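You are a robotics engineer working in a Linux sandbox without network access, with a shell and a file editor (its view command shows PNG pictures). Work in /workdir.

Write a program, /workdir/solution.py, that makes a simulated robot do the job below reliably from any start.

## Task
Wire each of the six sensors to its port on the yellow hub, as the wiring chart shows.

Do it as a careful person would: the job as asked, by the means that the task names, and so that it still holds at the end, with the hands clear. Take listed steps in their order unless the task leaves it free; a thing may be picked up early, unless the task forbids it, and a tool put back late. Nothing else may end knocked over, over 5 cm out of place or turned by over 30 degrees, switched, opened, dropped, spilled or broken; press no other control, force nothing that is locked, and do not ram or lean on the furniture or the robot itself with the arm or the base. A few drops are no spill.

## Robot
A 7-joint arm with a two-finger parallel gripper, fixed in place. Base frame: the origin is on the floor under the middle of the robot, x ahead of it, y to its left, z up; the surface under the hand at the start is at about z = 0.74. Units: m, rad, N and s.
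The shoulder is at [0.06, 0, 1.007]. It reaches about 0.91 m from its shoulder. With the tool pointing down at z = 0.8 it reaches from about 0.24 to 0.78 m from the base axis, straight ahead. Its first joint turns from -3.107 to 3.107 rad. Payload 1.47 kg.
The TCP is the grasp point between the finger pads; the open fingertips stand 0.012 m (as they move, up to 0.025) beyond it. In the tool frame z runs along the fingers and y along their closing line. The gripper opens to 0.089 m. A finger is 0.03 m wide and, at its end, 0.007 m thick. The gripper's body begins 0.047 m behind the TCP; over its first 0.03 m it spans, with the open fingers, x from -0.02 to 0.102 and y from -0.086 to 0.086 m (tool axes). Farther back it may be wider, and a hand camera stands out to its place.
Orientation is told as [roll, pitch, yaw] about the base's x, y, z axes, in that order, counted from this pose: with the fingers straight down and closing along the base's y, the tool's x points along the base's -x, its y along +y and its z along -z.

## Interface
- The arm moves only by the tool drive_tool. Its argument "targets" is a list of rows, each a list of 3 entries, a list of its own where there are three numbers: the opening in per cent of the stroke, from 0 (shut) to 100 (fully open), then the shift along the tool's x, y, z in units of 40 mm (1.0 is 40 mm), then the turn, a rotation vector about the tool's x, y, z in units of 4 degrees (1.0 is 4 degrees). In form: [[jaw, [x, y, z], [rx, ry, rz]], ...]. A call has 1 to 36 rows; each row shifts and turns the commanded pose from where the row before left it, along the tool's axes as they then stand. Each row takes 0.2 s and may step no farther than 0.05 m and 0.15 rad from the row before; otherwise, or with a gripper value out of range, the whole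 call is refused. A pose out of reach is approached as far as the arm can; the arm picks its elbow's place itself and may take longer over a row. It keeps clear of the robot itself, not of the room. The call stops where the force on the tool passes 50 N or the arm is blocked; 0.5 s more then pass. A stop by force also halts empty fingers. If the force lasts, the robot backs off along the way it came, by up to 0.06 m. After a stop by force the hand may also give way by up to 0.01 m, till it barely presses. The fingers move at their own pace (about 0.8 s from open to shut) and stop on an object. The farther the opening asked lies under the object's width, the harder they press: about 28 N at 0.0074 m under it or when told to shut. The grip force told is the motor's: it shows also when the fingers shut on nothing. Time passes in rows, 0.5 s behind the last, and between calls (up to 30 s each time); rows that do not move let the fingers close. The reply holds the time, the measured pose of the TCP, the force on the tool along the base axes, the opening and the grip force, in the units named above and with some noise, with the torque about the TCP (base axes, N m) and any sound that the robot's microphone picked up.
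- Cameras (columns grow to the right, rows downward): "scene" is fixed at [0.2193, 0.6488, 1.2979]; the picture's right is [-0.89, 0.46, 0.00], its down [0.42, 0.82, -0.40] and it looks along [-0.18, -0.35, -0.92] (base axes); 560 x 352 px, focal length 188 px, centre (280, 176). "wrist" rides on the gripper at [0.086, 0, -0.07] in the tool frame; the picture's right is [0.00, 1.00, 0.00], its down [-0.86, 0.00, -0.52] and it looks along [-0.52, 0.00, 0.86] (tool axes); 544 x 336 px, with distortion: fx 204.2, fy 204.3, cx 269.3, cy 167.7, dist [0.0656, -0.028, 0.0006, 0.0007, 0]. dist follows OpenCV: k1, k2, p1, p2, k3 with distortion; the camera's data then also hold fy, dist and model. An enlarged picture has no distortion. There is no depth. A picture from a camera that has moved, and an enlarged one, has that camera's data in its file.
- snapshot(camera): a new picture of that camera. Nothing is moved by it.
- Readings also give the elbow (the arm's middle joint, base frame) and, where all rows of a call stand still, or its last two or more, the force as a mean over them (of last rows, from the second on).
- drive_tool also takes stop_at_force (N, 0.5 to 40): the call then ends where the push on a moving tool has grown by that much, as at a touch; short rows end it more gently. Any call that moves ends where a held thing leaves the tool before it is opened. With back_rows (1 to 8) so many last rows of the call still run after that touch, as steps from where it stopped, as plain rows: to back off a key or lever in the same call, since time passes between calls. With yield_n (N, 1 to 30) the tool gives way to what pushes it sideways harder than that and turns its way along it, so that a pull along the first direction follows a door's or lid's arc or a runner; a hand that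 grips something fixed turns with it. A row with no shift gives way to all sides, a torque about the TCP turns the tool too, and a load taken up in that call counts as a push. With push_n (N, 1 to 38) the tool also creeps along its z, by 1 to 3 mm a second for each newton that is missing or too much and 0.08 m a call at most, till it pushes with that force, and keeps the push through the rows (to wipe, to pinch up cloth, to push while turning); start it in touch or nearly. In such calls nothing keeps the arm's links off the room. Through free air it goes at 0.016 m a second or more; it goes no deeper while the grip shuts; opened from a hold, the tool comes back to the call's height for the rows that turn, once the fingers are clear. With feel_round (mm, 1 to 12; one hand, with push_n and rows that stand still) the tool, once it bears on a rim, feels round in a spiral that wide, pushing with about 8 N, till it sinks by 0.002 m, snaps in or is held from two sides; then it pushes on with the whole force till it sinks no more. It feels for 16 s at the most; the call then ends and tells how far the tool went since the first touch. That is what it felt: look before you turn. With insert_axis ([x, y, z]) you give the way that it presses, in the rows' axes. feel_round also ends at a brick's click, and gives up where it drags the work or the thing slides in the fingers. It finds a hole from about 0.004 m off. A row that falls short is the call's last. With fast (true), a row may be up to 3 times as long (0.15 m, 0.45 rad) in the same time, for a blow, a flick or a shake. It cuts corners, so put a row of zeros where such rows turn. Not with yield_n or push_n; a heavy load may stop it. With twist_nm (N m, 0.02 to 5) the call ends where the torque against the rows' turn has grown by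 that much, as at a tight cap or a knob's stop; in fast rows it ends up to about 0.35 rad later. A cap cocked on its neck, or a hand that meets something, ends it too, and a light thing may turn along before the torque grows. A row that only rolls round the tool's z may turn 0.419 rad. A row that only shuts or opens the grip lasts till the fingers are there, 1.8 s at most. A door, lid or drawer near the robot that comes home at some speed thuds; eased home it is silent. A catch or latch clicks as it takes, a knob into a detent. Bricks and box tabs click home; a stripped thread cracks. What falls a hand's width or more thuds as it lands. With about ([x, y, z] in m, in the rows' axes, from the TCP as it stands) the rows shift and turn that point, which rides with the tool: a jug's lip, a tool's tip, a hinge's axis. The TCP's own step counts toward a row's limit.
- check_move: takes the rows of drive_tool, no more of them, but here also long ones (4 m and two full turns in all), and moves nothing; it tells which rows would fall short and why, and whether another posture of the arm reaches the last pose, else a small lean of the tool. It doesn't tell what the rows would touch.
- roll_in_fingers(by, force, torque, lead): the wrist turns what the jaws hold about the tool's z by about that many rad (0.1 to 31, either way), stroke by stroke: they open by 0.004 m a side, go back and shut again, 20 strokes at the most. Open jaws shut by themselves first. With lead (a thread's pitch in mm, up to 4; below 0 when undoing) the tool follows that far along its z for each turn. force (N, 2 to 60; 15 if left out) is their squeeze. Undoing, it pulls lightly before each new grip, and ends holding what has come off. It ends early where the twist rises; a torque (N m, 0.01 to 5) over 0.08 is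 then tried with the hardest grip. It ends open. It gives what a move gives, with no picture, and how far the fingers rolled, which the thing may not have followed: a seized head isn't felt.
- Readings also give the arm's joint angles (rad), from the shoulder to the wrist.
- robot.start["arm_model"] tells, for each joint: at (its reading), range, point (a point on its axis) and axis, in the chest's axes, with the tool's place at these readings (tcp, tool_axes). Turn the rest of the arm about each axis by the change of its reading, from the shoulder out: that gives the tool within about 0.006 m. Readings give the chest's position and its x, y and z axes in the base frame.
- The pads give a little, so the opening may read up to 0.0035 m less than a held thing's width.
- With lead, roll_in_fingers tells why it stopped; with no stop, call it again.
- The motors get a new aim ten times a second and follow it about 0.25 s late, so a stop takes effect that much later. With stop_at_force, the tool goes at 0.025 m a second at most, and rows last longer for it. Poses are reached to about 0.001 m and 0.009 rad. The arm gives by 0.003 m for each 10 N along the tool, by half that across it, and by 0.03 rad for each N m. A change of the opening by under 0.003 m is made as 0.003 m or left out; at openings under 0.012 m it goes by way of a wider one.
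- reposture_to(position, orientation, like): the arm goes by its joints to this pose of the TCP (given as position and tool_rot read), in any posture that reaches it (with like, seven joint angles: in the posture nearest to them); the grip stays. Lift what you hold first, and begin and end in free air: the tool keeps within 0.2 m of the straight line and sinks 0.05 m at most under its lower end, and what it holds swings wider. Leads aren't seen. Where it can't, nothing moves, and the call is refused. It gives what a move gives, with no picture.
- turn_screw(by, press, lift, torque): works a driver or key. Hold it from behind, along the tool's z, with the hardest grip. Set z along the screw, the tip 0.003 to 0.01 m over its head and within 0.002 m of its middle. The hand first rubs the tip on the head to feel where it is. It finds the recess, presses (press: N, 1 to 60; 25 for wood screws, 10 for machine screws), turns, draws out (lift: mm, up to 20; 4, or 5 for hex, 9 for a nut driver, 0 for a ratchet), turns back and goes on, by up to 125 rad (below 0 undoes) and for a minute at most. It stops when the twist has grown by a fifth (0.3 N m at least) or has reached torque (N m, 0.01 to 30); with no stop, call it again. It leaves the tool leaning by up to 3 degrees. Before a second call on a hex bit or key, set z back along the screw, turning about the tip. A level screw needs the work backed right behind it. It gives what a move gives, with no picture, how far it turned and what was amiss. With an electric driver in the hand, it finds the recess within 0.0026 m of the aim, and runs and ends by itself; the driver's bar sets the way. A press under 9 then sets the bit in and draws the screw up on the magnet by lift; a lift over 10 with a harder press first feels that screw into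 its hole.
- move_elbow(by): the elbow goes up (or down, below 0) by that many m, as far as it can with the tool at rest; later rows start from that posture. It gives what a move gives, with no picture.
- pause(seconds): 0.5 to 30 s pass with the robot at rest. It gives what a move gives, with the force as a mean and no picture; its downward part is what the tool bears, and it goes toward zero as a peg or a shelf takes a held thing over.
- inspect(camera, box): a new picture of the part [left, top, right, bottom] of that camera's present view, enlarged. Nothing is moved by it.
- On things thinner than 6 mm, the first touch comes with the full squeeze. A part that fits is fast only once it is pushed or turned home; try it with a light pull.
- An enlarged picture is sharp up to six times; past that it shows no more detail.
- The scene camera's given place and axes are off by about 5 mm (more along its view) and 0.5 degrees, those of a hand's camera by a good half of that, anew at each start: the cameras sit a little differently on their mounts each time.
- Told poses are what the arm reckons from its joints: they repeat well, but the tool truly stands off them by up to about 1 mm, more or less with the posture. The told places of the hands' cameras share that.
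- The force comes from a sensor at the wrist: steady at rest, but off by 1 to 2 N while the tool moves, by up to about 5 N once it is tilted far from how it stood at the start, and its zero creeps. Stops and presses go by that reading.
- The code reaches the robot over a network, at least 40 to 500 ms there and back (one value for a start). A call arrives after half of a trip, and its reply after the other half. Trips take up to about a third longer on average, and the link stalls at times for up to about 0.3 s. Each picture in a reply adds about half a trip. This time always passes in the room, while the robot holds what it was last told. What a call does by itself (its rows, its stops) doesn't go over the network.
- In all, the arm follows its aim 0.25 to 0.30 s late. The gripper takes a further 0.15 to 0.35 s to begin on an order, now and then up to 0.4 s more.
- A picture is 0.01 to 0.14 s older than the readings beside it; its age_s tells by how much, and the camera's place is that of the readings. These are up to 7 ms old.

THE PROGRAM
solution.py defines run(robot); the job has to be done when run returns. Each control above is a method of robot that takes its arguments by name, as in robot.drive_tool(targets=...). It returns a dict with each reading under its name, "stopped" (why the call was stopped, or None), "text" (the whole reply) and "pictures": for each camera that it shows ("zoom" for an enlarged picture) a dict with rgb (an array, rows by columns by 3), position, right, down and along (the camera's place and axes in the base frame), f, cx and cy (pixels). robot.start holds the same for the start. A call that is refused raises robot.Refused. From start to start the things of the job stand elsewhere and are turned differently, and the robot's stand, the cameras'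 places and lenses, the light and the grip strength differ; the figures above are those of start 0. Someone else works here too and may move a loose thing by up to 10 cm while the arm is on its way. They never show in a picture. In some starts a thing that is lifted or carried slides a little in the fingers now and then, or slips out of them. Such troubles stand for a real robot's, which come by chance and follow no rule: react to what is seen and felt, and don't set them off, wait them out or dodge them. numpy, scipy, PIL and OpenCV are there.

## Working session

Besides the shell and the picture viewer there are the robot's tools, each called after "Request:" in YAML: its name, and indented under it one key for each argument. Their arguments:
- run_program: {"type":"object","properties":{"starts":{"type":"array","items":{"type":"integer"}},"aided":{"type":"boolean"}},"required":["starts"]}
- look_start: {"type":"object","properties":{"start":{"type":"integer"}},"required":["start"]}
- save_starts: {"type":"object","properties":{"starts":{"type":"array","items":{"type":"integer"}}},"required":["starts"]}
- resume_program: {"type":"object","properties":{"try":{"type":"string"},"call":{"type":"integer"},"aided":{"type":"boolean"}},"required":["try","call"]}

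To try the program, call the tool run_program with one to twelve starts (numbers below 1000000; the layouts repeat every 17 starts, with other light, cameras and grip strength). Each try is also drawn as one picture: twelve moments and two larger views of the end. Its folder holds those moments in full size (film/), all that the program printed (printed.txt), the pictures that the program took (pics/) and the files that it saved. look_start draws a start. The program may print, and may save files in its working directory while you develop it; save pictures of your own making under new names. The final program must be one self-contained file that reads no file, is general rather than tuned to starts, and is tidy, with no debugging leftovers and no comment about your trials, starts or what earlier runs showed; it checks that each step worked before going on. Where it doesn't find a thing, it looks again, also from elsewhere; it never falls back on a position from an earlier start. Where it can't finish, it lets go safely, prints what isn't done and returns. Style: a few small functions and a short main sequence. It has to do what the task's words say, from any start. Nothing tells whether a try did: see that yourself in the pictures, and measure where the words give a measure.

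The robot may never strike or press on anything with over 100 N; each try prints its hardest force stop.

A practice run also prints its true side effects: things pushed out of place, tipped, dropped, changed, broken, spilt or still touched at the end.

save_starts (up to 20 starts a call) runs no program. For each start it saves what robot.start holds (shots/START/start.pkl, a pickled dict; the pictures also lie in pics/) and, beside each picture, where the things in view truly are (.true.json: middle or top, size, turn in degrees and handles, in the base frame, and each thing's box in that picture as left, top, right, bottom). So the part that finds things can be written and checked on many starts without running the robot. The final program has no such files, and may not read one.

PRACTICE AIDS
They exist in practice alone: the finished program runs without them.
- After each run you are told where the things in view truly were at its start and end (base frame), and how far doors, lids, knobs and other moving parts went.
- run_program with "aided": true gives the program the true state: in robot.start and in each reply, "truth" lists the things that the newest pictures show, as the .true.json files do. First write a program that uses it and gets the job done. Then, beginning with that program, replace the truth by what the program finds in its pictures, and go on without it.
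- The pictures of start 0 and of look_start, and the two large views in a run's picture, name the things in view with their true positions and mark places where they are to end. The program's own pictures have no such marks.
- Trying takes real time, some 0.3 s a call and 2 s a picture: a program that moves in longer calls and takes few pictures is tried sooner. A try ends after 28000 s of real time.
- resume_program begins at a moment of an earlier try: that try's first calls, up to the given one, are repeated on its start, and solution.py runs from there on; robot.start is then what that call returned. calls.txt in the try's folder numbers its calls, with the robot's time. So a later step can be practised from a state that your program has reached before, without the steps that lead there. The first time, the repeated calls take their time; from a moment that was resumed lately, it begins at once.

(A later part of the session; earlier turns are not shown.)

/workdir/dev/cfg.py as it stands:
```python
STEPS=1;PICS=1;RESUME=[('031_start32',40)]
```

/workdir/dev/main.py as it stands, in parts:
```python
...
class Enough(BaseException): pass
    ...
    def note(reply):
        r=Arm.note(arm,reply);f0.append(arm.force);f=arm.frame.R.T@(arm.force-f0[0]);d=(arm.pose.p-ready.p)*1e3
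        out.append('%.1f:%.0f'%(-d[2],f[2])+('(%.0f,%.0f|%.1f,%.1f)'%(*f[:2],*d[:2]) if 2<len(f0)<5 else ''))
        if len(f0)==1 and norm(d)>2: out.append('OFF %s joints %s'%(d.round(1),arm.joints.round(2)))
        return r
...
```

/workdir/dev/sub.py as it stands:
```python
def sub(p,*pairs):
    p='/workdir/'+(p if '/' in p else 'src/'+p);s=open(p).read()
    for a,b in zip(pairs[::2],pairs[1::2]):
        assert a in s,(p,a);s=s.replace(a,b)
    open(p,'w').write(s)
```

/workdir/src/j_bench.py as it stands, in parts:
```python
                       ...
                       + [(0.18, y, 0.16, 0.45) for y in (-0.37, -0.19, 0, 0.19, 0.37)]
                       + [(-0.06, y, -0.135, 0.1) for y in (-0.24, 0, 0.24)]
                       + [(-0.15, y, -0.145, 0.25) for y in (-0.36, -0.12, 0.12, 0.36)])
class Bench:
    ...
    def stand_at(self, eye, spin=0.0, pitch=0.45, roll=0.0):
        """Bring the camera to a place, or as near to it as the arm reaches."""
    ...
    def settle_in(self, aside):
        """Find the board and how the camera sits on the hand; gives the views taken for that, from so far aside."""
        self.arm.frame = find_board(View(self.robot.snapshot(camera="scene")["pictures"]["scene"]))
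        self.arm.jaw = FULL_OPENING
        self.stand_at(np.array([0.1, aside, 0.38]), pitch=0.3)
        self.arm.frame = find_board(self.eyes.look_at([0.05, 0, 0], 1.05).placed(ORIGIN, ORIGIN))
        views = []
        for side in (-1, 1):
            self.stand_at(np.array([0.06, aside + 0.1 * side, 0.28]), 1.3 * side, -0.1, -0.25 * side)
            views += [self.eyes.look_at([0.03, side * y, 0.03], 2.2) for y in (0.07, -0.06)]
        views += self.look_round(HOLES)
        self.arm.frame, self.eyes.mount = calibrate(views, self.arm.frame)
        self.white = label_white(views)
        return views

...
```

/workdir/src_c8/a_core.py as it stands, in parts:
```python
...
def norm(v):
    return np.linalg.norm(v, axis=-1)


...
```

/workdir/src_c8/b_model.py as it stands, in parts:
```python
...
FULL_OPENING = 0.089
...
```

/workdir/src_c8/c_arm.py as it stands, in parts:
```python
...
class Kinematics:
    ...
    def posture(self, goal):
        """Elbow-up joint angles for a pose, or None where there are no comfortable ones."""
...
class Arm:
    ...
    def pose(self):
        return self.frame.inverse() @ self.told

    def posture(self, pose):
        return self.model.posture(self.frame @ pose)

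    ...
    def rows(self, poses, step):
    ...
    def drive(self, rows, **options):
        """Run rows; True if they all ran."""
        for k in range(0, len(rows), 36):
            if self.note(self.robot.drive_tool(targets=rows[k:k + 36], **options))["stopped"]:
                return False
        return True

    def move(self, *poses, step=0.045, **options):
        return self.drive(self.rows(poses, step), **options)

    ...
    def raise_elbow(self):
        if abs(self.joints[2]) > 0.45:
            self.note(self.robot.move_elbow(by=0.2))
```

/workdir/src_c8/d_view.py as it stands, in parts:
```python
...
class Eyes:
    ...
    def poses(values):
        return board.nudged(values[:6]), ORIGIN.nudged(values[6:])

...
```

```bash
cd /workdir; cp -r src src_c9; cat > dev/e1.py <<'E'
exec(open('dev/sub.py').read())
sub('c_arm.py','''        if abs(self.joints[2]) > 0.45:
            self.note(self.robot.move_elbow(by=0.2))''','''        """Go back to the elbow-up posture if the arm has drifted from it."""
        like = self.posture(self.pose)
        if abs(self.joints[2]) > 0.4 and like is not None:
            try:
                self.note(self.robot.reposture_to(position=self.reply["position"], orientation=self.reply["tool_rot"], like=like.tolist()))
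            except self.robot.Refused:
                self.note(self.robot.move_elbow(by=0.2))''',
'''        return self.drive(self.rows(poses, step), **options)''','''        """Go through some poses; True if the hand got to the last."""
        return self.drive(self.rows(poses, step), **options) and norm(self.pose.p - poses[-1].p) < 0.015''')
sub('j_bench.py','''        self.arm.jaw = FULL_OPENING
        self.stand_at(np.array([0.1, aside''','''        self.arm.jaw = FULL_OPENING
        self.arm.raise_elbow()
        self.stand_at(np.array([0.1, aside''',
'''                       + [(-0.06, y''','''                       + [(0.09, y, -0.02, 0.2) for y in (-0.22, 0, 0.22)]
                       + [(-0.06, y''')
E
python3 dev/e1.py; echo "STEPS=0;PICS=1;RESUME=[]" > dev/cfg.py; dev/build.sh dev/util.py dev/main.py; python3 dev/steps.py 031_start35 031_start34
```

```text
2340 solution.py
#### 031_start35
42 s0 plug_in(3,7) 1.1 purple w8 r1.71 [127,-369,27] 
96 s1 bring_over(7,3) 2.7 purple cord 50 [-42,125,75] 
136 s1 straighten(7,3) 1.5 purple w14 r1.56 [-202,106,26] 
177 s1 bring_over(7,3) 5.0 purple cord 50 [-132,188,50] 
218 s1 plug_in(7,3) 1.9 purple w8 r1.52 [-206,174,30] XX 230 thing slipped out after roll [55,185,80] o3.2
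290 s1 plug_in(7,3) 2.2 purple w8 r1.69 [-211,161,28] XX 297 fingers did not close on thing after - [-208,161,34] o0.0
355 s1 straighten(7,3) 2.4 purple w8 r1.62 [-219,156,27] 
396 s1 plug_in(7,3) 0.9 purple w8 r1.48 [-169,224,25] XX 405 thing slipped out after down [-24,186,149] o0.0
458 s1 straighten(7,3) 2.0 purple w14 r1.52 [-130,230,25] 
500 s1 plug_in(7,3) 1.1 purple w8 r1.52 [-144,244,29] 
580 s2 plug_in(2,10) -1.4 red w8 r-1.49 [-220,239,33] 
638 s3 bring_over(10,2) 2.7 red cord 58 [-46,-8,73] 
676 s3 plug_in(10,2) 0.5 red w8 r-1.49 [-214,-168,32] 
768 s4 plug_in(1,6) 2.2 yellow w8 r1.67 [52,373,26] XX 785 plug did not turn after roll [27,39,105] o0.0
840 s4 plug_in(1,6) 1.4 yellow w8 r1.76 [63,32,52] XX 850 thing slipped out after land [-132,223,236] o0.0
907 s4 lay_plug() 1.0 yellow w8 r1.53 [-156,350,41] XX 913 fingers did not close on thing after - [-155,349,39] o0.0
968 s4 lay_out() 1.1 yellow cord 12 [-110,218,69] 
1033 s4 lay_out() 4.6 white cord 14 [75,331,54] 
1094 s4 plug_in(1,6) 3.8 white w8 r1.60 [153,-141,25] 
1147 s5 bring_over(6,1) 4.8 white cord 46 [-94,84,72] XX 1153 fingers did not close on thing after - [-93,84,71] o0.7
1207 s5 bring_over(6,1) 3.4 white cord 40 [-96,115,69] 
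1242 s5 straighten(6,1) 1.5 white w14 r-1.02 [-164,127,27] 
1285 s5 plug_in(6,1) 0.8 white w8 r1.37 [-162,294,37] XX 1300 plug is not well in hand after push [23,260,138] o7.9
1362 s5 straighten(6,1) 1.8 white w14 r1.02 [-168,309,25] 
1399 s5 plug_in(6,1) 0.8 white w8 r1.64 [-142,318,28] XX 1411 plug is not well in hand after down [46,266,150] o8.3
1467 s5 plug_in(6,1) 1.9 white w8 r1.45 [-149,320,34] 
1545 s6 plug_in(4,11) 3.8 black w8 r0.17 [104,79,55] 
1592 s7 plug_in(11,4) 0.4 black w8 r1.66 [-133,-249,26] 
1673 s8 lay_plug() 7.5 yellow w8 r1.75 [-88,6,33] XX 1678 fingers met something after - [-87,6,38] o22.0
1731 s8 lay_out() 8.9 yellow cord 12 [-97,63,72] 
1796 s8 lay_out() 7.6 green cord 12 [75,86,63] 
1856 s8 lay_plug() 7.1 green w8 r1.63 [146,143,29] 
1922 s8 lay_plug() 7.5 green w8 r1.54 [135,173,27] 
1989 s8 lay_out() 8.0 green cord 52 [95,35,63] 
2050 s8 lay_plug() 7.3 green w14 r1.62 [127,150,24] 
2120 s8 lay_out() 8.2 green cord 52 [103,133,48] 
2181 s8 lay_plug() 7.7 green w14 r-1.81 [169,282,32] 
2250 s8 plug_in(0,8) 10.4 green w8 r-1.93 [125,155,31] XX 2260 there is no free wall to turn plug at after down [125,152,49] o7.9
2320 s8 lay_out() 10.7 green cord 52 [159,108,40] 
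2380 s8 lay_plug() 7.9 yellow w8 r-1.54 [123,63,36] XX 2385 fingers met something after - [123,62,43] o21.6
2442 s8 lay_plug() 8.3 green w14 r-2.17 [128,242,42] XX 2454 cord caught after land [143,80,49] o14.0
2514 s8 lay_out() 8.7 green cord 12 [202,-84,33] 
2582 s8 lay_out() 9.1 green cord 16 [140,-122,78] 
2649 s8 plug_in(0,8) 5.7 green w8 r0.89 [177,-18,29] 
2705 s9 bring_over(8,0) 5.1 green cord 38 [-54,179,115] 
2740 s9 straighten(8,0) 3.3 green w8 r1.42 [-149,244,27] XX 2745 fingers met something after - [-151,245,39] o15.1
2803 s9 straighten(8,0) 2.3 green w14 r2.39 [-146,194,35] 
2836 s9 plug_in(8,0) 0.6 green w8 r1.52 [-169,300,26] 
2924 s10 lay_out() 8.1 yellow cord 12 [87,42,58] 
2987 s10 plug_in(5,9) 6.8 yellow w8 r1.75 [156,-1,39] 
3044 s11 bring_over(9,5) 3.3 yellow cord 38 [-69,-182,148] XX 3048 cord is not where it was after - [-69,-184,208] o16.6
3102 s11 bring_over(9,5) 3.7 yellow cord 34 [-68,-215,108] 
3137 s11 bring_over(9,5) 3.3 yellow cord 46 [-112,-228,32] 
3172 s11 straighten(9,5) 4.6 yellow w8 r1.39 [-128,-247,27] 
3206 s11 straighten(9,5) 3.0 yellow w8 r1.31 [-92,-335,39] XX 3212 fingers did not close on thing after - [-92,-335,41] o0.0
3268 s11 straighten(9,5) 3.6 yellow w8 r1.55 [-100,-341,38] XX 3274 fingers did not close on thing after - [-98,-341,39] o0.0
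3328 s11 
#### 031_start34
39 s0 plug_in(3,7) 1.4 green w8 r-0.73 [151,-93,41] 
91 s1 straighten(7,3) 1.5 green w14 r1.73 [-126,208,24] 
135 s1 plug_in(7,3) 0.4 green w8 r1.51 [-161,238,28] 
215 s2 plug_in(2,10) 2.2 red w8 r-0.03 [99,-121,56] 
266 s3 plug_in(10,2) 0.4 red w8 r-1.40 [-134,-164,28] 
347 s4 plug_in(1,6) 0.4 purple w14 r-0.00 [78,-279,52] 
401 s5 plug_in(6,1) 0.3 purple w8 r-1.61 [-218,249,25] 
482 s6 lay_plug() 3.2 yellow w8 r1.61 [-23,362,25] 
551 s6 lay_out() 4.3 black cord 12 [59,-104,49] 
614 s6 lay_plug() 3.8 black w8 r1.59 [119,44,31] 
683 s6 lay_plug() 4.0 black w8 r-1.42 [116,-13,30] 
749 s6 lay_plug() 4.3 black w8 r-1.53 [138,-50,28] 
818 s6 lay_out() 4.5 yellow cord 8 [226,-38,67] 
883 s6 plug_in(4,11) 1.7 yellow w8 r1.42 [179,38,29] 
937 s7 plug_in(11,4) 2.3 yellow w8 r1.54 [-110,-205,25] 
1017 s8 lay_out() 8.1 black cord 10 [119,41,48] 
1082 s8 plug_in(0,8) 6.9 black w8 r-1.66 [182,-171,30] 
1136 s9 straighten(8,0) 3.3 black w8 r1.44 [-111,175,26] 
1176 s9 plug_in(8,0) 0.6 black w8 r1.69 [-150,340,24] XX 1191 plug did not turn after roll [29,122,107] o3.1
1250 s9 plug_in(8,0) 0.6 black w8 r1.58 [-121,322,27] 
1333 s10 lay_out() 8.1 white cord 44 [78,374,85] 
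1396 s10 plug_in(5,9) 5.6 white w8 r-1.44 [180,169,38] 
1454 s11 bring_over(9,5) 3.2 white cord 52 [-45,-279,86] XX 1460 fingers did not close on thing after - [-43,-280,87] o1.2
1516 s11 bring_over(9,5) 4.9 white cord 28 [-16,-195,144] XX 1522 fingers did not close on thing after - [-15,-198,140] o0.0
1574 s11 None() inf XX 1574 nothing is seen that can be taken after - [132,-370,190] o88.8
1632 s11 None() inf XX 1632 nothing is seen that can be taken after - [152,370,182] o88.8
1688 s11 None() inf XX 1688 nothing is seen that can be taken after - [132,-369,188] o88.8
1743 s11 bring_over(9,5) 5.8 white cord 34 [-16,-206,157] XX 1749 fingers did not close on thing after - [-18,-207,157] o0.0
1801 s11 None() inf XX 1801 nothing is seen that can be taken after - [131,-370,188] o88.8
1856 s11 None() inf XX 1856 nothing is seen that can be taken after - [-214,-360,200] o88.8
1910 s11 bring_over(9,5) 4.2 white cord 46 [-48,-256,98] XX 1914 cord is not where it was after - [-48,-257,157] o15.6
1966 s11 bring_over(9,5) 5.3 white cord 52 [-45,-279,85] 
1999 s11 straighten(9,5) 1.5 white w14 r1.69 [-187,-214,23] 
2038 s11 plug_in(9,5) 0.5 white w8 r1.76 [-146,-325,26] XX 2055 plug did not turn after roll [34,-158,106] o0.0
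2114 s11 None() inf XX 2114 nothing is seen that can be taken after - [-217,-360,202] o88.8
2169 s11 bring_over(9,5) 5.0 white cord 44 [18,-167,129] XX 2173 cord is not where it was after - [21,-186,186] o16.1
2227 s11 bring_over(9,5) 5.7 white cord 30 [14,-141,167] XX 2231 cord is not where it was after - [14,-141,227] o15.6
2283 s11 None() inf XX 2283 nothing is seen that can be taken after - [-217,-360,202] o88.8
2338 s11 None() inf XX 2338 nothing is seen that can be taken after - [153,369,182] o88.8
2394 s11 None() inf XX 2394 nothing is seen that can be taken after - [132,-370,190] o88.8
2447 s11 None() inf XX 2447 nothing is seen that can be taken after - [152,370,183] o88.8
2503 s11 None() inf XX 2503 nothing is seen that can be taken after - [132,-370,190] o88.8
2558 s11 None() inf XX 2558 nothing is seen that can be taken after - [-216,-362,201] o88.8
2610 s11 None() inf XX 2610 nothing is seen that can be taken after - [153,370,182] o88.8
2666 s11 None() inf XX 2666 nothing is seen that can be taken after - [131,-370,189] o88.8
2722 s11 None() inf XX 2722 nothing is seen that can be taken after - [152,371,182] o88.8
2778 s11 None() inf XX 2778 nothing is seen that can be taken after - [130,-370,190] o88.8
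2831 s11 None() inf XX 2831 nothing is seen that can be taken after - [153,369,182] o88.8
2884 s11 None() inf XX 2884 nothing is seen that can be taken after - [130,-370,190] o88.8
2937 s11 None() inf XX 2937 nothing is seen that can be taken after - [151,372,181] o88.8
2992 s11 None() inf XX 2992 nothing is seen that can be taken after - [132,-370,190] o88.8
3048 s11 None() inf XX 3048 nothing is seen that can be taken after - [-215,-361,199] o88.8
3103 s11 None() inf XX 3103 nothing is seen that can be taken after - [152,370,183] o88.8
3157 s11 None() inf XX 3157 nothing is seen that can be taken after - [132,-369,190] o88.8
3213 s11 None() inf XX 3213 nothing is seen that can be taken after - [-215,-360,198] o88.8
3265 s11 None() inf XX 3265 nothing is seen that can be taken after - [152,372,183] o88.8
3323 s11 
```

Request:
run_program:
  starts: [32,33,31,34,36,25,35,37]

```text
start 32: the program ran to its end; ended at 69 s after 49 calls; force stops 0; side effects: none; picture: runs/034_start32/film.png
truly, at the start (base frame, m): yellow sensor lead middle [0.64, -0.38, 0.764]; orange sensor plug middle [0.675, -0.392, 0.746], turned -118.0 degrees; orange sensor plug middle [0.667, -0.283, 0.746], turned -57.0 degrees; white sensor lead middle [0.575, -0.402, 0.757]; orange sensor plug middle [0.606, -0.316, 0.748], turned 145.0 degrees; orange sensor plug middle [0.468, -0.383, 0.752], turned -122.0 degrees; black sensor lead middle [0.421, -0.369, 0.806]; orange sensor plug middle [0.399, -0.436, 0.748], turned 107.0 degrees; orange sensor plug middle [0.439, -0.405, 0.749], turned -48.0 degrees; green sensor lead middle [0.323, -0.585, 0.777]; orange sensor plug middle [0.341, -0.5, 0.749], turned -41.0 degrees; orange sensor plug middle [0.283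, -0.705, 0.746], turned 111.0 degrees; red sensor lead middle [0.241, -0.707, 0.768]; orange sensor plug middle [0.285, -0.566, 0.753], turned -153.0 degrees; orange sensor plug middle [0.135, -0.778, 0.747], turned 162.0 degrees; purple sensor lead middle [0.136, -0.698, 0.776]
truly, at the end (base frame, m): yellow sensor lead middle [0.64, -0.38, 0.764]; orange sensor plug middle [0.675, -0.392, 0.746], turned -118.0 degrees; orange sensor plug middle [0.667, -0.283, 0.746], turned -57.0 degrees; white sensor lead middle [0.575, -0.402, 0.757]; orange sensor plug middle [0.606, -0.316, 0.748], turned 145.0 degrees; orange sensor plug middle [0.468, -0.383, 0.752], turned -122.0 degrees; black sensor lead middle [0.421, -0.369, 0.806]; orange sensor plug middle [0.399, -0.436, 0.748], turned 107.0 degrees; orange sensor plug middle [0.439, -0.405, 0.749], turned -48.0 degrees
seated 0 steps 1 t 68 real 68

start 33: the program ran to its end; ended at 63 s after 48 calls; force stops 0; side effects: none; picture: runs/034_start33/film.png
truly, at the start (base frame, m): yellow sensor lead middle [0.669, 0.335, 0.756]; orange sensor plug middle [0.593, 0.274, 0.749], turned 15.0 degrees; orange sensor plug middle [0.702, 0.427, 0.746], turned -19.0 degrees; white sensor lead middle [0.611, 0.216, 0.766]; orange sensor plug middle [0.618, 0.123, 0.765], turned 95.0 degrees; orange sensor plug middle [0.631, 0.223, 0.765], turned -91.0 degrees; black sensor lead middle [0.616, 0.275, 0.761]; orange sensor plug middle [0.596, 0.157, 0.749], turned 9.0 degrees; orange sensor plug middle [0.594, 0.407, 0.747], turned -179.0 degrees; green sensor lead middle [0.749, 0.072, 0.747]; orange sensor plug middle [0.69, 0.041, 0.747], turned 107.0 degrees; orange sensor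 plug middle [0.709, -0.005, 0.747], turned 178.0 degrees; red sensor lead middle [0.624, -0.159, 0.767]; orange sensor plug middle [0.597, -0.192, 0.749], turned 6.0 degrees; orange sensor plug middle [0.599, -0.099, 0.758], turned 161.0 degrees; purple sensor lead middle [0.621, -0.158, 0.755]
truly, at the end (base frame, m): yellow sensor lead middle [0.669, 0.335, 0.756]; orange sensor plug middle [0.593, 0.274, 0.749], turned 15.0 degrees; orange sensor plug middle [0.702, 0.427, 0.746], turned -19.0 degrees; white sensor lead middle [0.611, 0.216, 0.766]; orange sensor plug middle [0.618, 0.123, 0.765], turned 95.0 degrees; orange sensor plug middle [0.631, 0.223, 0.765], turned -91.0 degrees; black sensor lead middle [0.616, 0.275, 0.761]; orange sensor plug middle [0.596, 0.157, 0.749], turned 9.0 degrees; orange sensor plug middle [0.594, 0.407, 0.747], turned -179.0 degrees; green sensor lead middle [0.749, 0.072, 0.747]; orange sensor plug middle [0.69, 0.041, 0.747], turned 107.0 degrees; orange sensor plug middle [0.709, -0.005, 0.747], turned 178.0 degrees; red sensor lead middle [0.624, -0.159, 0.767]; orange sensor plug middle [0.597, -0.192, 0.749], turned 6.0 degrees; orange sensor plug middle [0.599, -0.099, 0.758], turned 161.0 degrees; purple sensor lead middle [0.621, -0.158, 0.755]
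seated 0 steps 1 t 62 real 66

start 31: the program ran to its end; ended at 71 s after 49 calls; force stops 0; side effects: none; picture: runs/034_start31/film.png
truly, at the start (base frame, m): yellow sensor lead middle [0.67, 0.188, 0.792]; orange sensor plug middle [0.698, 0.129, 0.749], turned 3.0 degrees; orange sensor plug middle [0.68, 0.276, 0.747], turned -101.0 degrees; white sensor lead middle [0.704, 0.221, 0.775]; orange sensor plug middle [0.779, 0.283, 0.746], turned 113.0 degrees; orange sensor plug middle [0.69, 0.069, 0.748], turned 145.0 degrees; black sensor lead middle [0.784, -0.063, 0.75]; orange sensor plug middle [0.731, 0.027, 0.765], turned -89.0 degrees; orange sensor plug middle [0.776, -0.153, 0.746], turned -167.0 degrees; green sensor lead middle [0.762, -0.055, 0.763]; orange sensor plug middle [0.698, 0.002, 0.753], turned 115.0 degrees; orange sensor plug middle [0.731, -0.127, 0.765], turned -90.0 degrees; red sensor lead middle [0.762, -0.14, 0.763]; orange sensor plug middle [0.703, -0.102, 0.753], turned 179.0 degrees; orange sensor plug middle [0.706, -0.18, 0.753], turned 0.0 degrees; purple sensor lead middle [0.674, -0.439, 0.756]
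truly, at the end (base frame, m): yellow sensor lead middle [0.67, 0.188, 0.792]; orange sensor plug middle [0.698, 0.129, 0.749], turned 3.0 degrees; orange sensor plug middle [0.68, 0.276, 0.747], turned -101.0 degrees; white sensor lead middle [0.704, 0.221, 0.775]; orange sensor plug middle [0.779, 0.283, 0.746], turned 113.0 degrees; orange sensor plug middle [0.69, 0.069, 0.748], turned 145.0 degrees; black sensor lead middle [0.784, -0.063, 0.75]; orange sensor plug middle [0.731, 0.027, 0.765], turned -89.0 degrees; orange sensor plug middle [0.776, -0.153, 0.746], turned -167.0 degrees; green sensor lead middle [0.762, -0.055, 0.763]; orange sensor plug middle [0.698, 0.002, 0.753], turned 115.0 degrees; orange sensor plug middle [0.731, -0.127, 0.765], turned -90.0 degrees; red sensor lead middle [0.762, -0.14, 0.763]; orange sensor plug middle [0.703, -0.102, 0.753], turned 179.0 degrees; orange sensor plug middle [0.706, -0.18, 0.753], turned 0.0 degrees; purple sensor lead middle [0.674, -0.439, 0.756]
seated 0 steps 1 t 71 real 68

start 34: the program ran to its end; ended at 55 s after 49 calls; force stops 0; side effects: none; picture: runs/034_start34/film.png
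truly, at the start (base frame, m): yellow sensor lead middle [0.244, 0.673, 0.77]; orange sensor plug middle [0.276, 0.726, 0.747], turned -86.0 degrees; orange sensor plug middle [0.171, 0.666, 0.746], turned 141.0 degrees; white sensor lead middle [0.253, 0.706, 0.791]; orange sensor plug middle [0.31, 0.605, 0.748], turned -123.0 degrees; orange sensor plug middle [0.238, 0.763, 0.746], turned 168.0 degrees; black sensor lead middle [0.539, 0.422, 0.761]; orange sensor plug middle [0.483, 0.426, 0.75], turned -132.0 degrees; orange sensor plug middle [0.547, 0.37, 0.749], turned 44.0 degrees; green sensor lead middle [0.684, 0.464, 0.751]; orange sensor plug middle [0.583, 0.481, 0.754], turned -119.0 degrees; orange sensor plug middle [0.618, 0.463, 0.747], turned 12.0 degrees; red sensor lead middle [0.65, 0.33, 0.759]; orange sensor plug middle [0.569, 0.395, 0.765], turned -45.0 degrees; orange sensor plug middle [0.655, 0.188, 0.749], turned -44.0 degrees; purple sensor lead middle [0.685, 0.365, 0.756]
truly, at the end (base frame, m): yellow sensor lead middle [0.244, 0.673, 0.77]; orange sensor plug middle [0.276, 0.726, 0.747], turned -86.0 degrees; orange sensor plug middle [0.171, 0.666, 0.746], turned 141.0 degrees; white sensor lead middle [0.253, 0.706, 0.791]; orange sensor plug middle [0.31, 0.605, 0.748], turned -123.0 degrees; orange sensor plug middle [0.238, 0.763, 0.746], turned 168.0 degrees
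seated 0 steps 1 t 55 real 67

start 36: the program ran to its end; ended at 69 s after 48 calls; force stops 0; side effects: none; picture: runs/034_start36/film.png
truly, at the start (base frame, m): yellow sensor lead middle [0.6, 0.337, 0.758]; orange sensor plug middle [0.594, 0.221, 0.757], turned 153.0 degrees; orange sensor plug middle [0.604, 0.468, 0.748], turned -52.0 degrees; white sensor lead middle [0.739, 0.227, 0.755]; orange sensor plug middle [0.684, 0.248, 0.749], turned 35.0 degrees; orange sensor plug middle [0.7, 0.179, 0.753], turned -180.0 degrees; black sensor lead middle [0.717, 0.148, 0.753]; orange sensor plug middle [0.632, 0.176, 0.765], turned -93.0 degrees; orange sensor plug middle [0.632, 0.123, 0.765], turned -90.0 degrees; green sensor lead middle [0.605, 0.095, 0.773]; orange sensor plug middle [0.596, 0.03, 0.749], turned -175.0 degrees; orange sensor plug middle [0.59, 0.154, 0.749], turned 153.0 degrees; red sensor lead middle [0.583, -0.051, 0.77]; orange sensor plug middle [0.598, -0.125, 0.749], turned -11.0 degrees; orange sensor plug middle [0.591, -0.071, 0.749], turned 22.0 degrees; purple sensor lead middle [0.634, -0.242, 0.788]
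truly, at the end (base frame, m): yellow sensor lead middle [0.6, 0.337, 0.758]; orange sensor plug middle [0.594, 0.221, 0.757], turned 153.0 degrees; orange sensor plug middle [0.604, 0.468, 0.748], turned -52.0 degrees; white sensor lead middle [0.739, 0.227, 0.755]; orange sensor plug middle [0.684, 0.248, 0.749], turned 35.0 degrees; orange sensor plug middle [0.7, 0.179, 0.753], turned -180.0 degrees; black sensor lead middle [0.717, 0.148, 0.753]; orange sensor plug middle [0.632, 0.176, 0.765], turned -93.0 degrees; orange sensor plug middle [0.632, 0.123, 0.765], turned -90.0 degrees; green sensor lead middle [0.605, 0.095, 0.773]; orange sensor plug middle [0.596, 0.03, 0.749], turned -175.0 degrees; orange sensor plug middle [0.59, 0.154, 0.749], turned 153.0 degrees; red sensor lead middle [0.583, -0.051, 0.77]; orange sensor plug middle [0.598, -0.125, 0.749], turned -11.0 degrees; orange sensor plug middle [0.591, -0.071, 0.749], turned 22.0 degrees; purple sensor lead middle [0.634, -0.242, 0.788]
seated 0 steps 1 t 68 real 71

start 25: the program ran to its end; ended at 85 s after 51 calls; force stops 0; side effects: none; picture: runs/034_start25/film.png
truly, at the start (base frame, m): yellow sensor lead middle [0.596, 0.361, 0.747]; orange sensor plug middle [0.6, 0.501, 0.747], turned -171.0 degrees; orange sensor plug middle [0.6, 0.217, 0.749], turned 177.0 degrees; white sensor lead middle [0.677, 0.227, 0.755]; orange sensor plug middle [0.595, 0.104, 0.759], turned -132.0 degrees; orange sensor plug middle [0.723, 0.353, 0.746], turned 0.0 degrees; black sensor lead middle [0.759, 0.158, 0.753]; orange sensor plug middle [0.706, 0.202, 0.747], turned -165.0 degrees; orange sensor plug middle [0.699, 0.116, 0.749], turned -114.0 degrees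; green sensor lead middle [0.718, 0.071, 0.761]; orange sensor plug middle [0.706, 0.154, 0.746], turned 4.0 degrees; orange sensor plug middle [0.67, -0.032, 0.747], turned -164.0 degrees; red sensor lead middle [0.638, -0.084, 0.762]; orange sensor plug middle [0.632, 0.026, 0.765], turned -90.0 degrees; orange sensor plug middle [0.598, -0.188, 0.748], turned -40.0 degrees; purple sensor lead middle [0.65, -0.134, 0.762]
truly, at the end (base frame, m): yellow sensor lead middle [0.596, 0.361, 0.747]; orange sensor plug middle [0.6, 0.501, 0.747], turned -171.0 degrees; orange sensor plug middle [0.6, 0.217, 0.749], turned 177.0 degrees; white sensor lead middle [0.677, 0.227, 0.755]; orange sensor plug middle [0.595, 0.104, 0.759], turned -132.0 degrees; orange sensor plug middle [0.723, 0.353, 0.746], turned 0.0 degrees; black sensor lead middle [0.759, 0.158, 0.753]; orange sensor plug middle [0.706, 0.202, 0.747], turned -165.0 degrees; orange sensor plug middle [0.699, 0.116, 0.749], turned -114.0 degrees; green sensor lead middle [0.718, 0.071, 0.761]; orange sensor plug middle [0.706, 0.154, 0.746], turned 4.0 degrees; orange sensor plug middle [0.67, -0.032, 0.747], turned -164.0 degrees; red sensor lead middle [0.638, -0.084, 0.762]; orange sensor plug middle [0.632, 0.026, 0.765], turned -90.0 degrees; orange sensor plug middle [0.598, -0.188, 0.748], turned -40.0 degrees; purple sensor lead middle [0.65, -0.134, 0.762]
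seated 0 steps 1 t 84 real 77

start 35: the program ran to its end; ended at 53 s after 51 calls; force stops 0; side effects: none; picture: runs/034_start35/film.png
truly, at the start (base frame, m): yellow sensor lead middle [0.692, -0.153, 0.777]; orange sensor plug middle [0.687, -0.224, 0.75], turned 130.0 degrees; orange sensor plug middle [0.779, -0.175, 0.746], turned 111.0 degrees; white sensor lead middle [0.722, -0.215, 0.777]; orange sensor plug middle [0.717, -0.173, 0.748], turned -25.0 degrees; orange sensor plug middle [0.792, -0.256, 0.746], turned 111.0 degrees; black sensor lead middle [0.667, -0.345, 0.771]; orange sensor plug middle [0.573, -0.392, 0.765], turned -137.0 degrees; orange sensor plug middle [0.742, -0.231, 0.746], turned -145.0 degrees; green sensor lead middle [0.567, -0.383, 0.78]; orange sensor plug middle [0.507, -0.396, 0.749], turned -26.0 degrees; orange sensor plug middle [0.597, -0.329, 0.749], turned 169.0 degrees; red sensor lead middle [0.357, -0.672, 0.754]; orange sensor plug middle [0.359, -0.74, 0.746], turned 46.0 degrees; orange sensor plug middle [0.335, -0.704, 0.749], turned -50.0 degrees; purple sensor lead middle [0.284, -0.68, 0.753]
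truly, at the end (base frame, m): yellow sensor lead middle [0.692, -0.153, 0.777]; orange sensor plug middle [0.687, -0.224, 0.75], turned 130.0 degrees; orange sensor plug middle [0.779, -0.175, 0.746], turned 111.0 degrees; white sensor lead middle [0.722, -0.215, 0.777]; orange sensor plug middle [0.717, -0.173, 0.748], turned -25.0 degrees; orange sensor plug middle [0.792, -0.256, 0.746], turned 111.0 degrees; black sensor lead middle [0.667, -0.345, 0.771]; orange sensor plug middle [0.573, -0.392, 0.765], turned -137.0 degrees; orange sensor plug middle [0.742, -0.231, 0.746], turned -145.0 degrees; green sensor lead middle [0.567, -0.383, 0.78]; orange sensor plug middle [0.507, -0.396, 0.749], turned -26.0 degrees; orange sensor plug middle [0.597, -0.329, 0.749], turned 169.0 degrees; red sensor lead middle [0.357, -0.672, 0.754]; orange sensor plug middle [0.359, -0.74, 0.746], turned 46.0 degrees; orange sensor plug middle [0.335, -0.704, 0.749], turned -50.0 degrees; purple sensor lead middle [0.284, -0.68, 0.753]
seated 0 steps 1 t 52 real 59

start 37: the program ran to its end; ended at 54 s after 49 calls; force stops 0; side effects: none; picture: runs/034_start37/film.png
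truly, at the start (base frame, m): yellow sensor lead middle [0.324, 0.601, 0.762]; orange sensor plug middle [0.35, 0.691, 0.747], turned 92.0 degrees; orange sensor plug middle [0.215, 0.637, 0.747], turned 91.0 degrees; white sensor lead middle [0.43, 0.569, 0.759]; orange sensor plug middle [0.376, 0.53, 0.749], turned 61.0 degrees; orange sensor plug middle [0.466, 0.498, 0.765], turned -45.0 degrees; black sensor lead middle [0.436, 0.439, 0.814]; orange sensor plug middle [0.415, 0.495, 0.748], turned 64.0 degrees; orange sensor plug middle [0.47, 0.447, 0.749], turned 43.0 degrees; green sensor lead middle [0.697, 0.461, 0.755]; orange sensor plug middle [0.65, 0.431, 0.747], turned 11.0 degrees; orange sensor plug middle [0.674, 0.38, 0.752], turned 59.0 degrees; red sensor lead middle [0.778, 0.346, 0.744]; orange sensor plug middle [0.729, 0.341, 0.747], turned -148.0 degrees; orange sensor plug middle [0.751, 0.296, 0.746], turned -169.0 degrees; purple sensor lead middle [0.689, 0.321, 0.759]
truly, at the end (base frame, m): yellow sensor lead middle [0.324, 0.601, 0.762]; orange sensor plug middle [0.35, 0.691, 0.747], turned 92.0 degrees; orange sensor plug middle [0.215, 0.637, 0.747], turned 91.0 degrees; white sensor lead middle [0.43, 0.569, 0.759]; orange sensor plug middle [0.376, 0.53, 0.749], turned 61.0 degrees; orange sensor plug middle [0.466, 0.498, 0.765], turned -45.0 degrees; black sensor lead middle [0.436, 0.439, 0.814]; orange sensor plug middle [0.415, 0.495, 0.748], turned 64.0 degrees; orange sensor plug middle [0.47, 0.447, 0.749], turned 43.0 degrees; green sensor lead middle [0.697, 0.461, 0.755]; orange sensor plug middle [0.65, 0.431, 0.747], turned 11.0 degrees; orange sensor plug middle [0.674, 0.38, 0.752], turned 59.0 degrees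; red sensor lead middle [0.778, 0.346, 0.744]; orange sensor plug middle [0.729, 0.341, 0.747], turned -148.0 degrees; orange sensor plug middle [0.751, 0.296, 0.746], turned -169.0 degrees; purple sensor lead middle [0.689, 0.321, 0.759]
seated 0 steps 1 t 54 real 60
```

```bash
cd /workdir; for s in 32 31 33 25; do echo "== $s"; cut -c1-210 runs/034_start$s/moves.txt; cat runs/034_start$s/log.txt; done
```

```text
== 32
2 drive 18 6.0 [ 0.345 -0.49   1.028] [-1.08  0.08  0.    1.86  0.1   0.92 -0.33] [-0.  0.  0.] 
4 drive 10 9.7 [ 0.352 -0.498  0.962] [-1.09  0.25 -0.02  1.79  0.28  0.96  0.84] [ 0. -0.  0.] 
7 drive 20 15.7 [ 0.361 -0.489  0.96 ] [-1.11  0.18  0.13  1.91 -0.2   0.81 -1.39] [ 0. -0.  0.] 
10 drive 10 19.9 [ 0.334 -0.47   0.945] [-1.07  0.13  0.01  2.    0.08  0.81 -0.32] [ 0.  0. -0.] 
13 drive 3 23.2 [ 0.364 -0.346  0.93 ] [-1.05 -0.22  0.21  2.56  0.18  0.36 -0.21] [-0.  0.  0.] 
16 drive 3 26.4 [ 0.49  -0.315  0.944] [-0.99  0.1   0.38  2.05 -0.1   0.8   0.23] [-0. -0.  0.] 
19 drive 3 29.0 [ 0.52  -0.189  0.93 ] [-0.86 -0.1   0.5   2.4  -0.35  0.43  0.72] [-0. -0.  0.] 
20 repos 0 30.8 [ 0.52  -0.189  0.93 ] [-0.34 -0.08 -0.02  2.4  -0.44  0.45  0.78] [-0. -0.  0.] 
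23 drive 5 33.7 [ 0.676 -0.289  0.93 ] [-0.39  0.48 -0.02  1.66 -0.27  0.6   0.57] [ 0. -0.  1.] 
26 drive 5 37.4 [ 0.549 -0.414  0.929] [-0.7   0.34 -0.    1.89 -0.09  0.47  0.17] [-0. -0.  0.] 
29 drive 5 40.6 [ 0.414 -0.55   0.928] [-1.1   0.39  0.1   1.82  0.15  0.51 -0.35] [-0. -0.  1.] 
32 drive 5 43.6 [ 0.209 -0.502  0.93 ] [-1.37  0.01  0.04  2.29  0.49  0.5  -0.93] [-0. -0.  1.] 
35 drive 3 46.9 [ 0.18  -0.626  0.945] [-1.41  0.47 -0.01  1.52  0.15  1.   -0.71] [-0. -0.  0.] 
38 drive 3 50.2 [ 0.054 -0.656  0.93 ] [-1.69  0.47  0.03  1.63  0.46  0.8  -1.16] [-0. -0.  1.] 
41 drive 5 54.1 [ 0.172 -0.8    0.931] [-1.39  1.08 -0.18  0.67  0.27  0.97 -0.26] [-0. -0.  1.] 
44 drive 5 57.0 [ 0.28  -0.684  0.93 ] [-1.31  0.63  0.    1.41  0.33  0.73 -0.72] [-1. -0.  1.] 
47 drive 25 66.4 [ 0.398 -0.562  1.174] [-0.57  0.09 -0.5   1.72  0.25  0.56  2.87] [-1.  0.  1.] 
48 repos 0 67.9 [ 0.398 -0.562  1.174] [-0.95  0.08 -0.1   1.72  0.18  0.56  2.91] [-0.  0.  0.] 
wiring [(6, 1), (7, 3), (8, 0), (9, 5), (10, 2), (11, 4)] True
== call 49 t=68 real 68 seated [] views 28 plugs 12 r2:0.81 g2:0.81 y2:0.78 w2:0.71 p2:0.73 b2:0.37
== 31
2 repos 0 3.6 [ 0.458 -0.074  1.066] [-0.2  -0.25  0.01  2.02  0.    1.37  2.95] [0. 0. 0.] 
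3 drive 24 9.3 [ 0.681 -0.055  1.029] [-0.14  0.27  0.05  1.62  0.02  0.95 -0.1 ] [0. 1. 0.] 
5 drive 10 13.0 [ 0.705 -0.064  0.961] [-0.09  0.48 -0.09  1.48  0.28  1.01  1.02] [-0.  0.  0.] 
8 drive 20 19.0 [ 0.707 -0.051  0.961] [-0.19  0.47  0.2   1.51 -0.3   0.98 -1.19] [-0.  0.  0.] 
11 drive 10 22.9 [ 0.674 -0.059  0.946] [-0.15  0.36  0.05  1.69  0.    0.89 -0.1 ] [0. 0. 0.] 
14 drive 3 25.4 [ 0.606 -0.17   0.93 ] [-0.38  0.14  0.06  2.15  0.31  0.44 -0.58] [-0.  0.  0.] 
17 drive 3 28.1 [ 0.673 -0.279  0.943] [-0.43  0.6  -0.04  1.34  0.13  1.04 -0.5 ] [0. 0. 0.] 
20 drive 3 31.5 [ 0.609 -0.388  0.93 ] [-0.72  0.49  0.04  1.62  0.4   0.72 -0.95] [-0.  0.  0.] 
23 drive 5 35.4 [ 0.787 -0.406  0.923] [-0.4   1.01 -0.21  0.92  0.27  0.58 -0.13] [-0. -0.  0.] 
26 drive 5 38.4 [ 0.786 -0.249  0.93 ] [-0.35  0.81 -0.02  1.12  0.24  0.79 -0.5 ] [-0. -0.  0.] 
29 drive 5 42.2 [ 0.788 -0.06   0.93 ] [-0.03  0.64 -0.08  1.41  0.13  0.65 -0.17] [-0. -0.  0.] 
32 drive 5 45.9 [0.607 0.052 0.929] [ 0.22  0.06 -0.12  2.26 -0.1   0.37  0.18] [-0. -0.  0.] 
35 drive 3 48.4 [0.673 0.161 0.945] [ 0.31  0.43 -0.04  1.59 -0.05  0.93  0.3 ] [ 0. -0.  0.] 
38 drive 3 51.7 [0.608 0.271 0.93 ] [ 0.58  0.27 -0.08  1.96 -0.36  0.55  0.78] [-0. -0.  0.] 
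41 drive 5 55.5 [0.786 0.312 0.931] [ 0.47  0.97 -0.03  0.84 -0.21  0.94  0.55] [-0. -0.  0.] 
44 drive 5 59.3 [0.787 0.132 0.928] [ 0.19  0.67  0.01  1.36 -0.14  0.67  0.29] [-0.  0.  0.] 
47 drive 23 69.0 [ 0.777 -0.066  1.176] [-0.53  0.35  0.55  1.41 -0.38  0.64 -2.87] [-0.  0.  1.] 
48 repos 0 70.7 [ 0.777 -0.066  1.176] [-0.1   0.31  0.02  1.42 -0.07  0.61 -3.05] [ 0. -0.  1.] 
wiring [(6, 1), (7, 3), (8, 0), (9, 5), (10, 2), (11, 4)] True
== call 49 t=71 real 68 seated [] views 28 plugs 12 g2:0.81 p2:0.74 r2:0.74 b2:0.66 w2:0.51 y2:0.48
== 33
2 repos 0 2.4 [0.449 0.108 1.018] [ 0.28 -0.25 -0.01  2.15  0.    1.24 -2.87] [0. 0. 0.] 
3 drive 24 7.9 [0.591 0.098 1.028] [ 0.07 -0.01  0.14  1.98 -0.07  0.88  0.24] [ 0.  1. -0.] 
5 drive 10 11.4 [0.6   0.086 0.96 ] [0.04 0.11 0.08 2.01 0.17 0.8  1.33] [0. 0. 0.] 
8 drive 20 16.9 [0.601 0.1   0.962] [ 0.03  0.16  0.23  1.92 -0.31  0.92 -0.89] [ 0.  0. -0.] 
11 drive 10 20.3 [0.568 0.092 0.945] [ 0.04  0.04  0.16  2.12 -0.06  0.78  0.24] [ 0.  0. -0.] 
14 drive 3 23.0 [ 0.502 -0.017  0.929] [-0.04 -0.28 -0.    2.62  0.04  0.36 -0.08] [0. 1. 0.] 
17 drive 3 25.9 [ 0.567 -0.128  0.944] [-0.1   0.07 -0.17  2.09  0.1   0.79 -0.33] [ 0.  0. -0.] 
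20 drive 3 28.7 [ 0.503 -0.238  0.93 ] [-0.22 -0.06 -0.32  2.35  0.45  0.5  -0.91] [-0.  1. -0.] 
23 drive 5 31.9 [ 0.681 -0.278  0.93 ] [-0.25  0.5  -0.26  1.63  0.52  0.68 -0.81] [0. 1. 0.] 
26 drive 5 35.0 [ 0.682 -0.098  0.93 ] [ 0.09  0.32 -0.28  1.92  0.33  0.48 -0.41] [0. 1. 0.] 
29 drive 5 37.4 [0.682 0.09  0.929] [ 0.46  0.32 -0.32  1.94  0.04  0.46  0.15] [ 0. -0.  0.] 
32 drive 5 40.8 [0.5   0.204 0.929] [ 0.74 -0.12 -0.27  2.42 -0.51  0.48  0.88] [-0.  1. -0.] 
35 drive 3 43.5 [0.568 0.311 0.945] [ 0.76  0.32 -0.2   1.75 -0.06  0.91  0.61] [ 0.  0. -0.] 
38 drive 3 46.4 [0.503 0.422 0.93 ] [ 1.09  0.33 -0.26  1.86 -0.39  0.7   1.12] [0. 1. 0.] 
41 drive 5 49.9 [0.68  0.465 0.931] [ 0.8   0.95 -0.18  0.87 -0.17  0.99  0.79] [ 0.  1. -0.] 
44 drive 5 53.0 [0.682 0.283 0.928] [ 0.63  0.5  -0.19  1.64 -0.18  0.62  0.61] [ 0.  1. -0.] 
47 drive 23 62.1 [0.678 0.083 1.175] [ 0.22 -0.02 -0.04  1.81 -0.41  0.62 -2.56] [-0.  1.  0.] 
wiring [(6, 1), (7, 3), (8, 0), (9, 5), (10, 2), (11, 4)] True
== call 48 t=62 real 66 seated [] views 28 plugs 12 g2:0.84 r2:0.85 p2:0.76 y2:0.76 b2:0.66 w2:0.53
== 25
2 repos 0 8.3 [ 0.431 -0.009  1.027] [-0.21 -0.37  0.16  2.23  0.06  1.28  3.06] [-0.  0. -0.] 
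3 drive 24 14.0 [0.592 0.151 1.028] [ 0.15  0.04  0.16  1.91 -0.12  0.91  0.37] [0. 0. 0.] 
5 drive 10 18.1 [0.603 0.142 0.961] [0.14 0.14 0.09 1.97 0.13 0.78 1.46] [-0.  0. -0.] 
8 drive 20 24.5 [0.602 0.154 0.962] [ 0.1   0.22  0.27  1.83 -0.35  0.98 -0.76] [-0.  0.  0.] 
11 drive 10 29.1 [0.57  0.149 0.945] [ 0.12  0.1   0.18  2.05 -0.1   0.81  0.38] [-0.  0.  0.] 
14 drive 3 32.0 [0.503 0.258 0.929] [ 0.27 -0.02  0.31  2.31 -0.49  0.52  0.98] [0. 0. 0.] 
17 drive 3 34.9 [0.571 0.37  0.944] [ 0.38  0.47  0.36  1.55 -0.35  1.02  0.86] [-0. -0.  0.] 
20 drive 3 38.6 [0.506 0.477 0.93 ] [ 0.67  0.48  0.29  1.62 -0.65  0.88  1.3 ] [-0.  0.  0.] 
23 drive 5 42.7 [0.689 0.496 0.931] [ 0.52  1.03  0.4   0.78 -0.52  0.95  0.38] [0. 0. 0.] 
24 repos 0 44.5 [0.689 0.496 0.933] [ 0.69  1.   -0.01  0.79 -0.09  0.91  0.22] [-0. -0.  0.] 
27 drive 5 47.9 [0.683 0.339 0.929] [ 0.73  0.61 -0.23  1.46 -0.16  0.7   0.68] [-0.  0.  0.] 
30 drive 5 52.1 [0.684 0.148 0.929] [ 0.46  0.35 -0.22  1.87 -0.09  0.49  0.34] [0. 0. 0.] 
33 drive 5 56.1 [0.502 0.038 0.93 ] [ 0.38 -0.29 -0.3   2.62 -0.34  0.37  0.36] [-0.  0.  0.] 
36 drive 3 59.3 [ 0.569 -0.072  0.944] [ 0.41  0.04 -0.57  2.12  0.08  0.79 -0.2 ] [-0.  0.  0.] 
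37 repos 0 61.2 [ 0.569 -0.071  0.945] [ 0.1   0.04 -0.26  2.12  0.06  0.79 -0.18] [-0.  0.  0.] 
40 drive 3 64.1 [ 0.501 -0.181  0.929] [ 0.02 -0.16 -0.44  2.48  0.3   0.42 -0.68] [-0.  0.  0.] 
41 repos 0 66.1 [ 0.502 -0.181  0.93 ] [-0.34 -0.15 -0.08  2.47  0.41  0.44 -0.76] [-0.  0.  0.] 
44 drive 5 69.8 [ 0.68  -0.222  0.929] [-0.36  0.41 -0.02  1.76  0.32  0.57 -0.6 ] [-0.  0.  0.] 
47 drive 4 73.8 [ 0.682 -0.044  0.93 ] [-0.02  0.28 -0.05  1.97  0.1   0.44 -0.14] [-0.  0.  0.] 
50 drive 23 83.9 [0.679 0.134 1.174] [ 0.07  0.04  0.22  1.74 -0.51  0.68 -2.42] [-0. -0.  0.] 
wiring [(6, 1), (7, 3), (8, 0), (9, 5), (10, 2), (11, 4)] True
== call 51 t=84 real 77 seated [] views 28 plugs 12 g2:0.85 r2:0.81 b2:0.78 y2:0.73 p2:0.77 w2:0.70
```

```bash
cd /workdir; cat dev/t43.py; cat dev/t24.py; python3 dev/t43.py 031_start35,1856 031_start35,1922 031_start35,2050 031_start35,2181 2>&1 | tail -40
```

```text
# costs of plug_in for every loose plug + crop
exec(open('/workdir/dev/load.py').read());_crop=crop;exec(open('/workdir/dev/util.py').read())
tiles=[]
for a in sys.argv[1:]:
    run,n=a.split(',');b,sc=restore(None,run,int(n))
    for lead in sc.leads:
        if not is_loose(b,lead): continue
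        s='%s %s %s %.2f'%(run[-2:],n,COLOURS[lead.colour],lead.clarity.mean())
        for p in lead.plugs:
            site=Site(sc,lead,p,None);g=plug_grasp(b.arm,site,p);st=by_plug(b,sc,lead,p,plug_in)
            s+=' | %s cost %.1f grasp %.1f hook %.1f zx %.1f zz %.1f'%((p.p*1e3).round().astype(int),st.cost,g.cost,site.hook,p.R[2,0],p.R[2,2])
        print(s);c=lead.cord.mean(0);v=sorted([v for v in sc.views if v.shows(c,30)],key=lambda v:norm(v.project(c)-[272,168]))[0]
        im=crop(v,c,lead.plugs,[lead.cord],.15,330);cv2.putText(im,s[:16],(2,12),0,.45,(0,255,255));tiles.append(im)
tiles+=[tiles[0]*0]*(-len(tiles)%5)
cv2.imwrite('v/m.png',np.vstack([np.hstack(tiles[i:i+5]) for i in range(0,len(tiles),5)]))
exec(open('/workdir/dev/load.py').read());exec(open('/workdir/dev/util.py').read())
for a in sys.argv[1:]:
    a=a.split(',');run,n=a[:2];b,sc=restore(None,run,int(n));t=time.time()
    if len(a)>2: sc=b.scene_in(sc.views)
    st=choose_step(b,sc);g=st.grasp;s=''
    if g.plug is not None: s='w%.0f open %.0f d12 %.1f slope %.2f low %.1f hook %.1f roll %.2f'%(g.width*1e3,g.opening*1e3,depth_of(g.hand,g.plug(EX*.012)),g.hand.R[2,0],lowest_point(g.hand,g.opening)*1e3,Site(sc,st.lead,g.plug,None).hook,held_roll(g.hand.inverse()@g.plug))
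    print(run,n,sorted(b.seated),st.action and st.action.__name__,st.lead and COLOURS[st.lead.colour],st.sockets,'%.2f grasp %.2f'%(st.cost,g.cost),g.index,s,'%.1fs'%(time.time()-t))
35 1856 yellow 0.74 | [205  59   9] cost inf grasp inf hook 1.7 zx -0.2 zz -1.0 | [160 -75   6] cost inf grasp inf hook 2.0 zx -0.2 zz -0.1
35 1856 green 0.72 | [129 130   7] cost inf grasp inf hook 2.6 zx 0.3 zz -0.1 | [180 -35   7] cost inf grasp inf hook 1.7 zx -0.3 zz 0.0
35 1922 green 0.74 | [119 186   7] cost inf grasp inf hook 2.0 zx -0.2 zz 0.0 | [116  26   7] cost inf grasp inf hook 1.8 zx -0.1 zz -0.0
35 1922 yellow 0.73 | [204  61   8] cost inf grasp inf hook 1.4 zx -0.2 zz -1.0 | [160 -74   6] cost inf grasp inf hook 2.0 zx -0.2 zz -0.1
35 2050 green 0.73 | [143 168   7] cost 4.6 grasp 4.6 hook 1.3 zx -0.2 zz -0.0 | [176 -25   7] cost inf grasp inf hook 1.8 zx -0.2 zz -0.1
35 2050 yellow 0.73 | [205  60   9] cost inf grasp inf hook 1.6 zx -0.2 zz -1.0 | [169 -63   7] cost inf grasp inf hook 2.0 zx -0.2 zz -0.1
35 2181 green 0.82 | [94 82  7] cost inf grasp inf hook 1.8 zx 1.0 zz 0.0 | [167 305   9] cost inf grasp inf hook 1.4 zx -0.1 zz -0.2
35 2181 yellow 0.74 | [205  60   9] cost inf grasp inf hook 1.6 zx -0.2 zz -1.0 | [169 -64   7] cost inf grasp inf hook 2.1 zx -0.2 zz -0.0
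```

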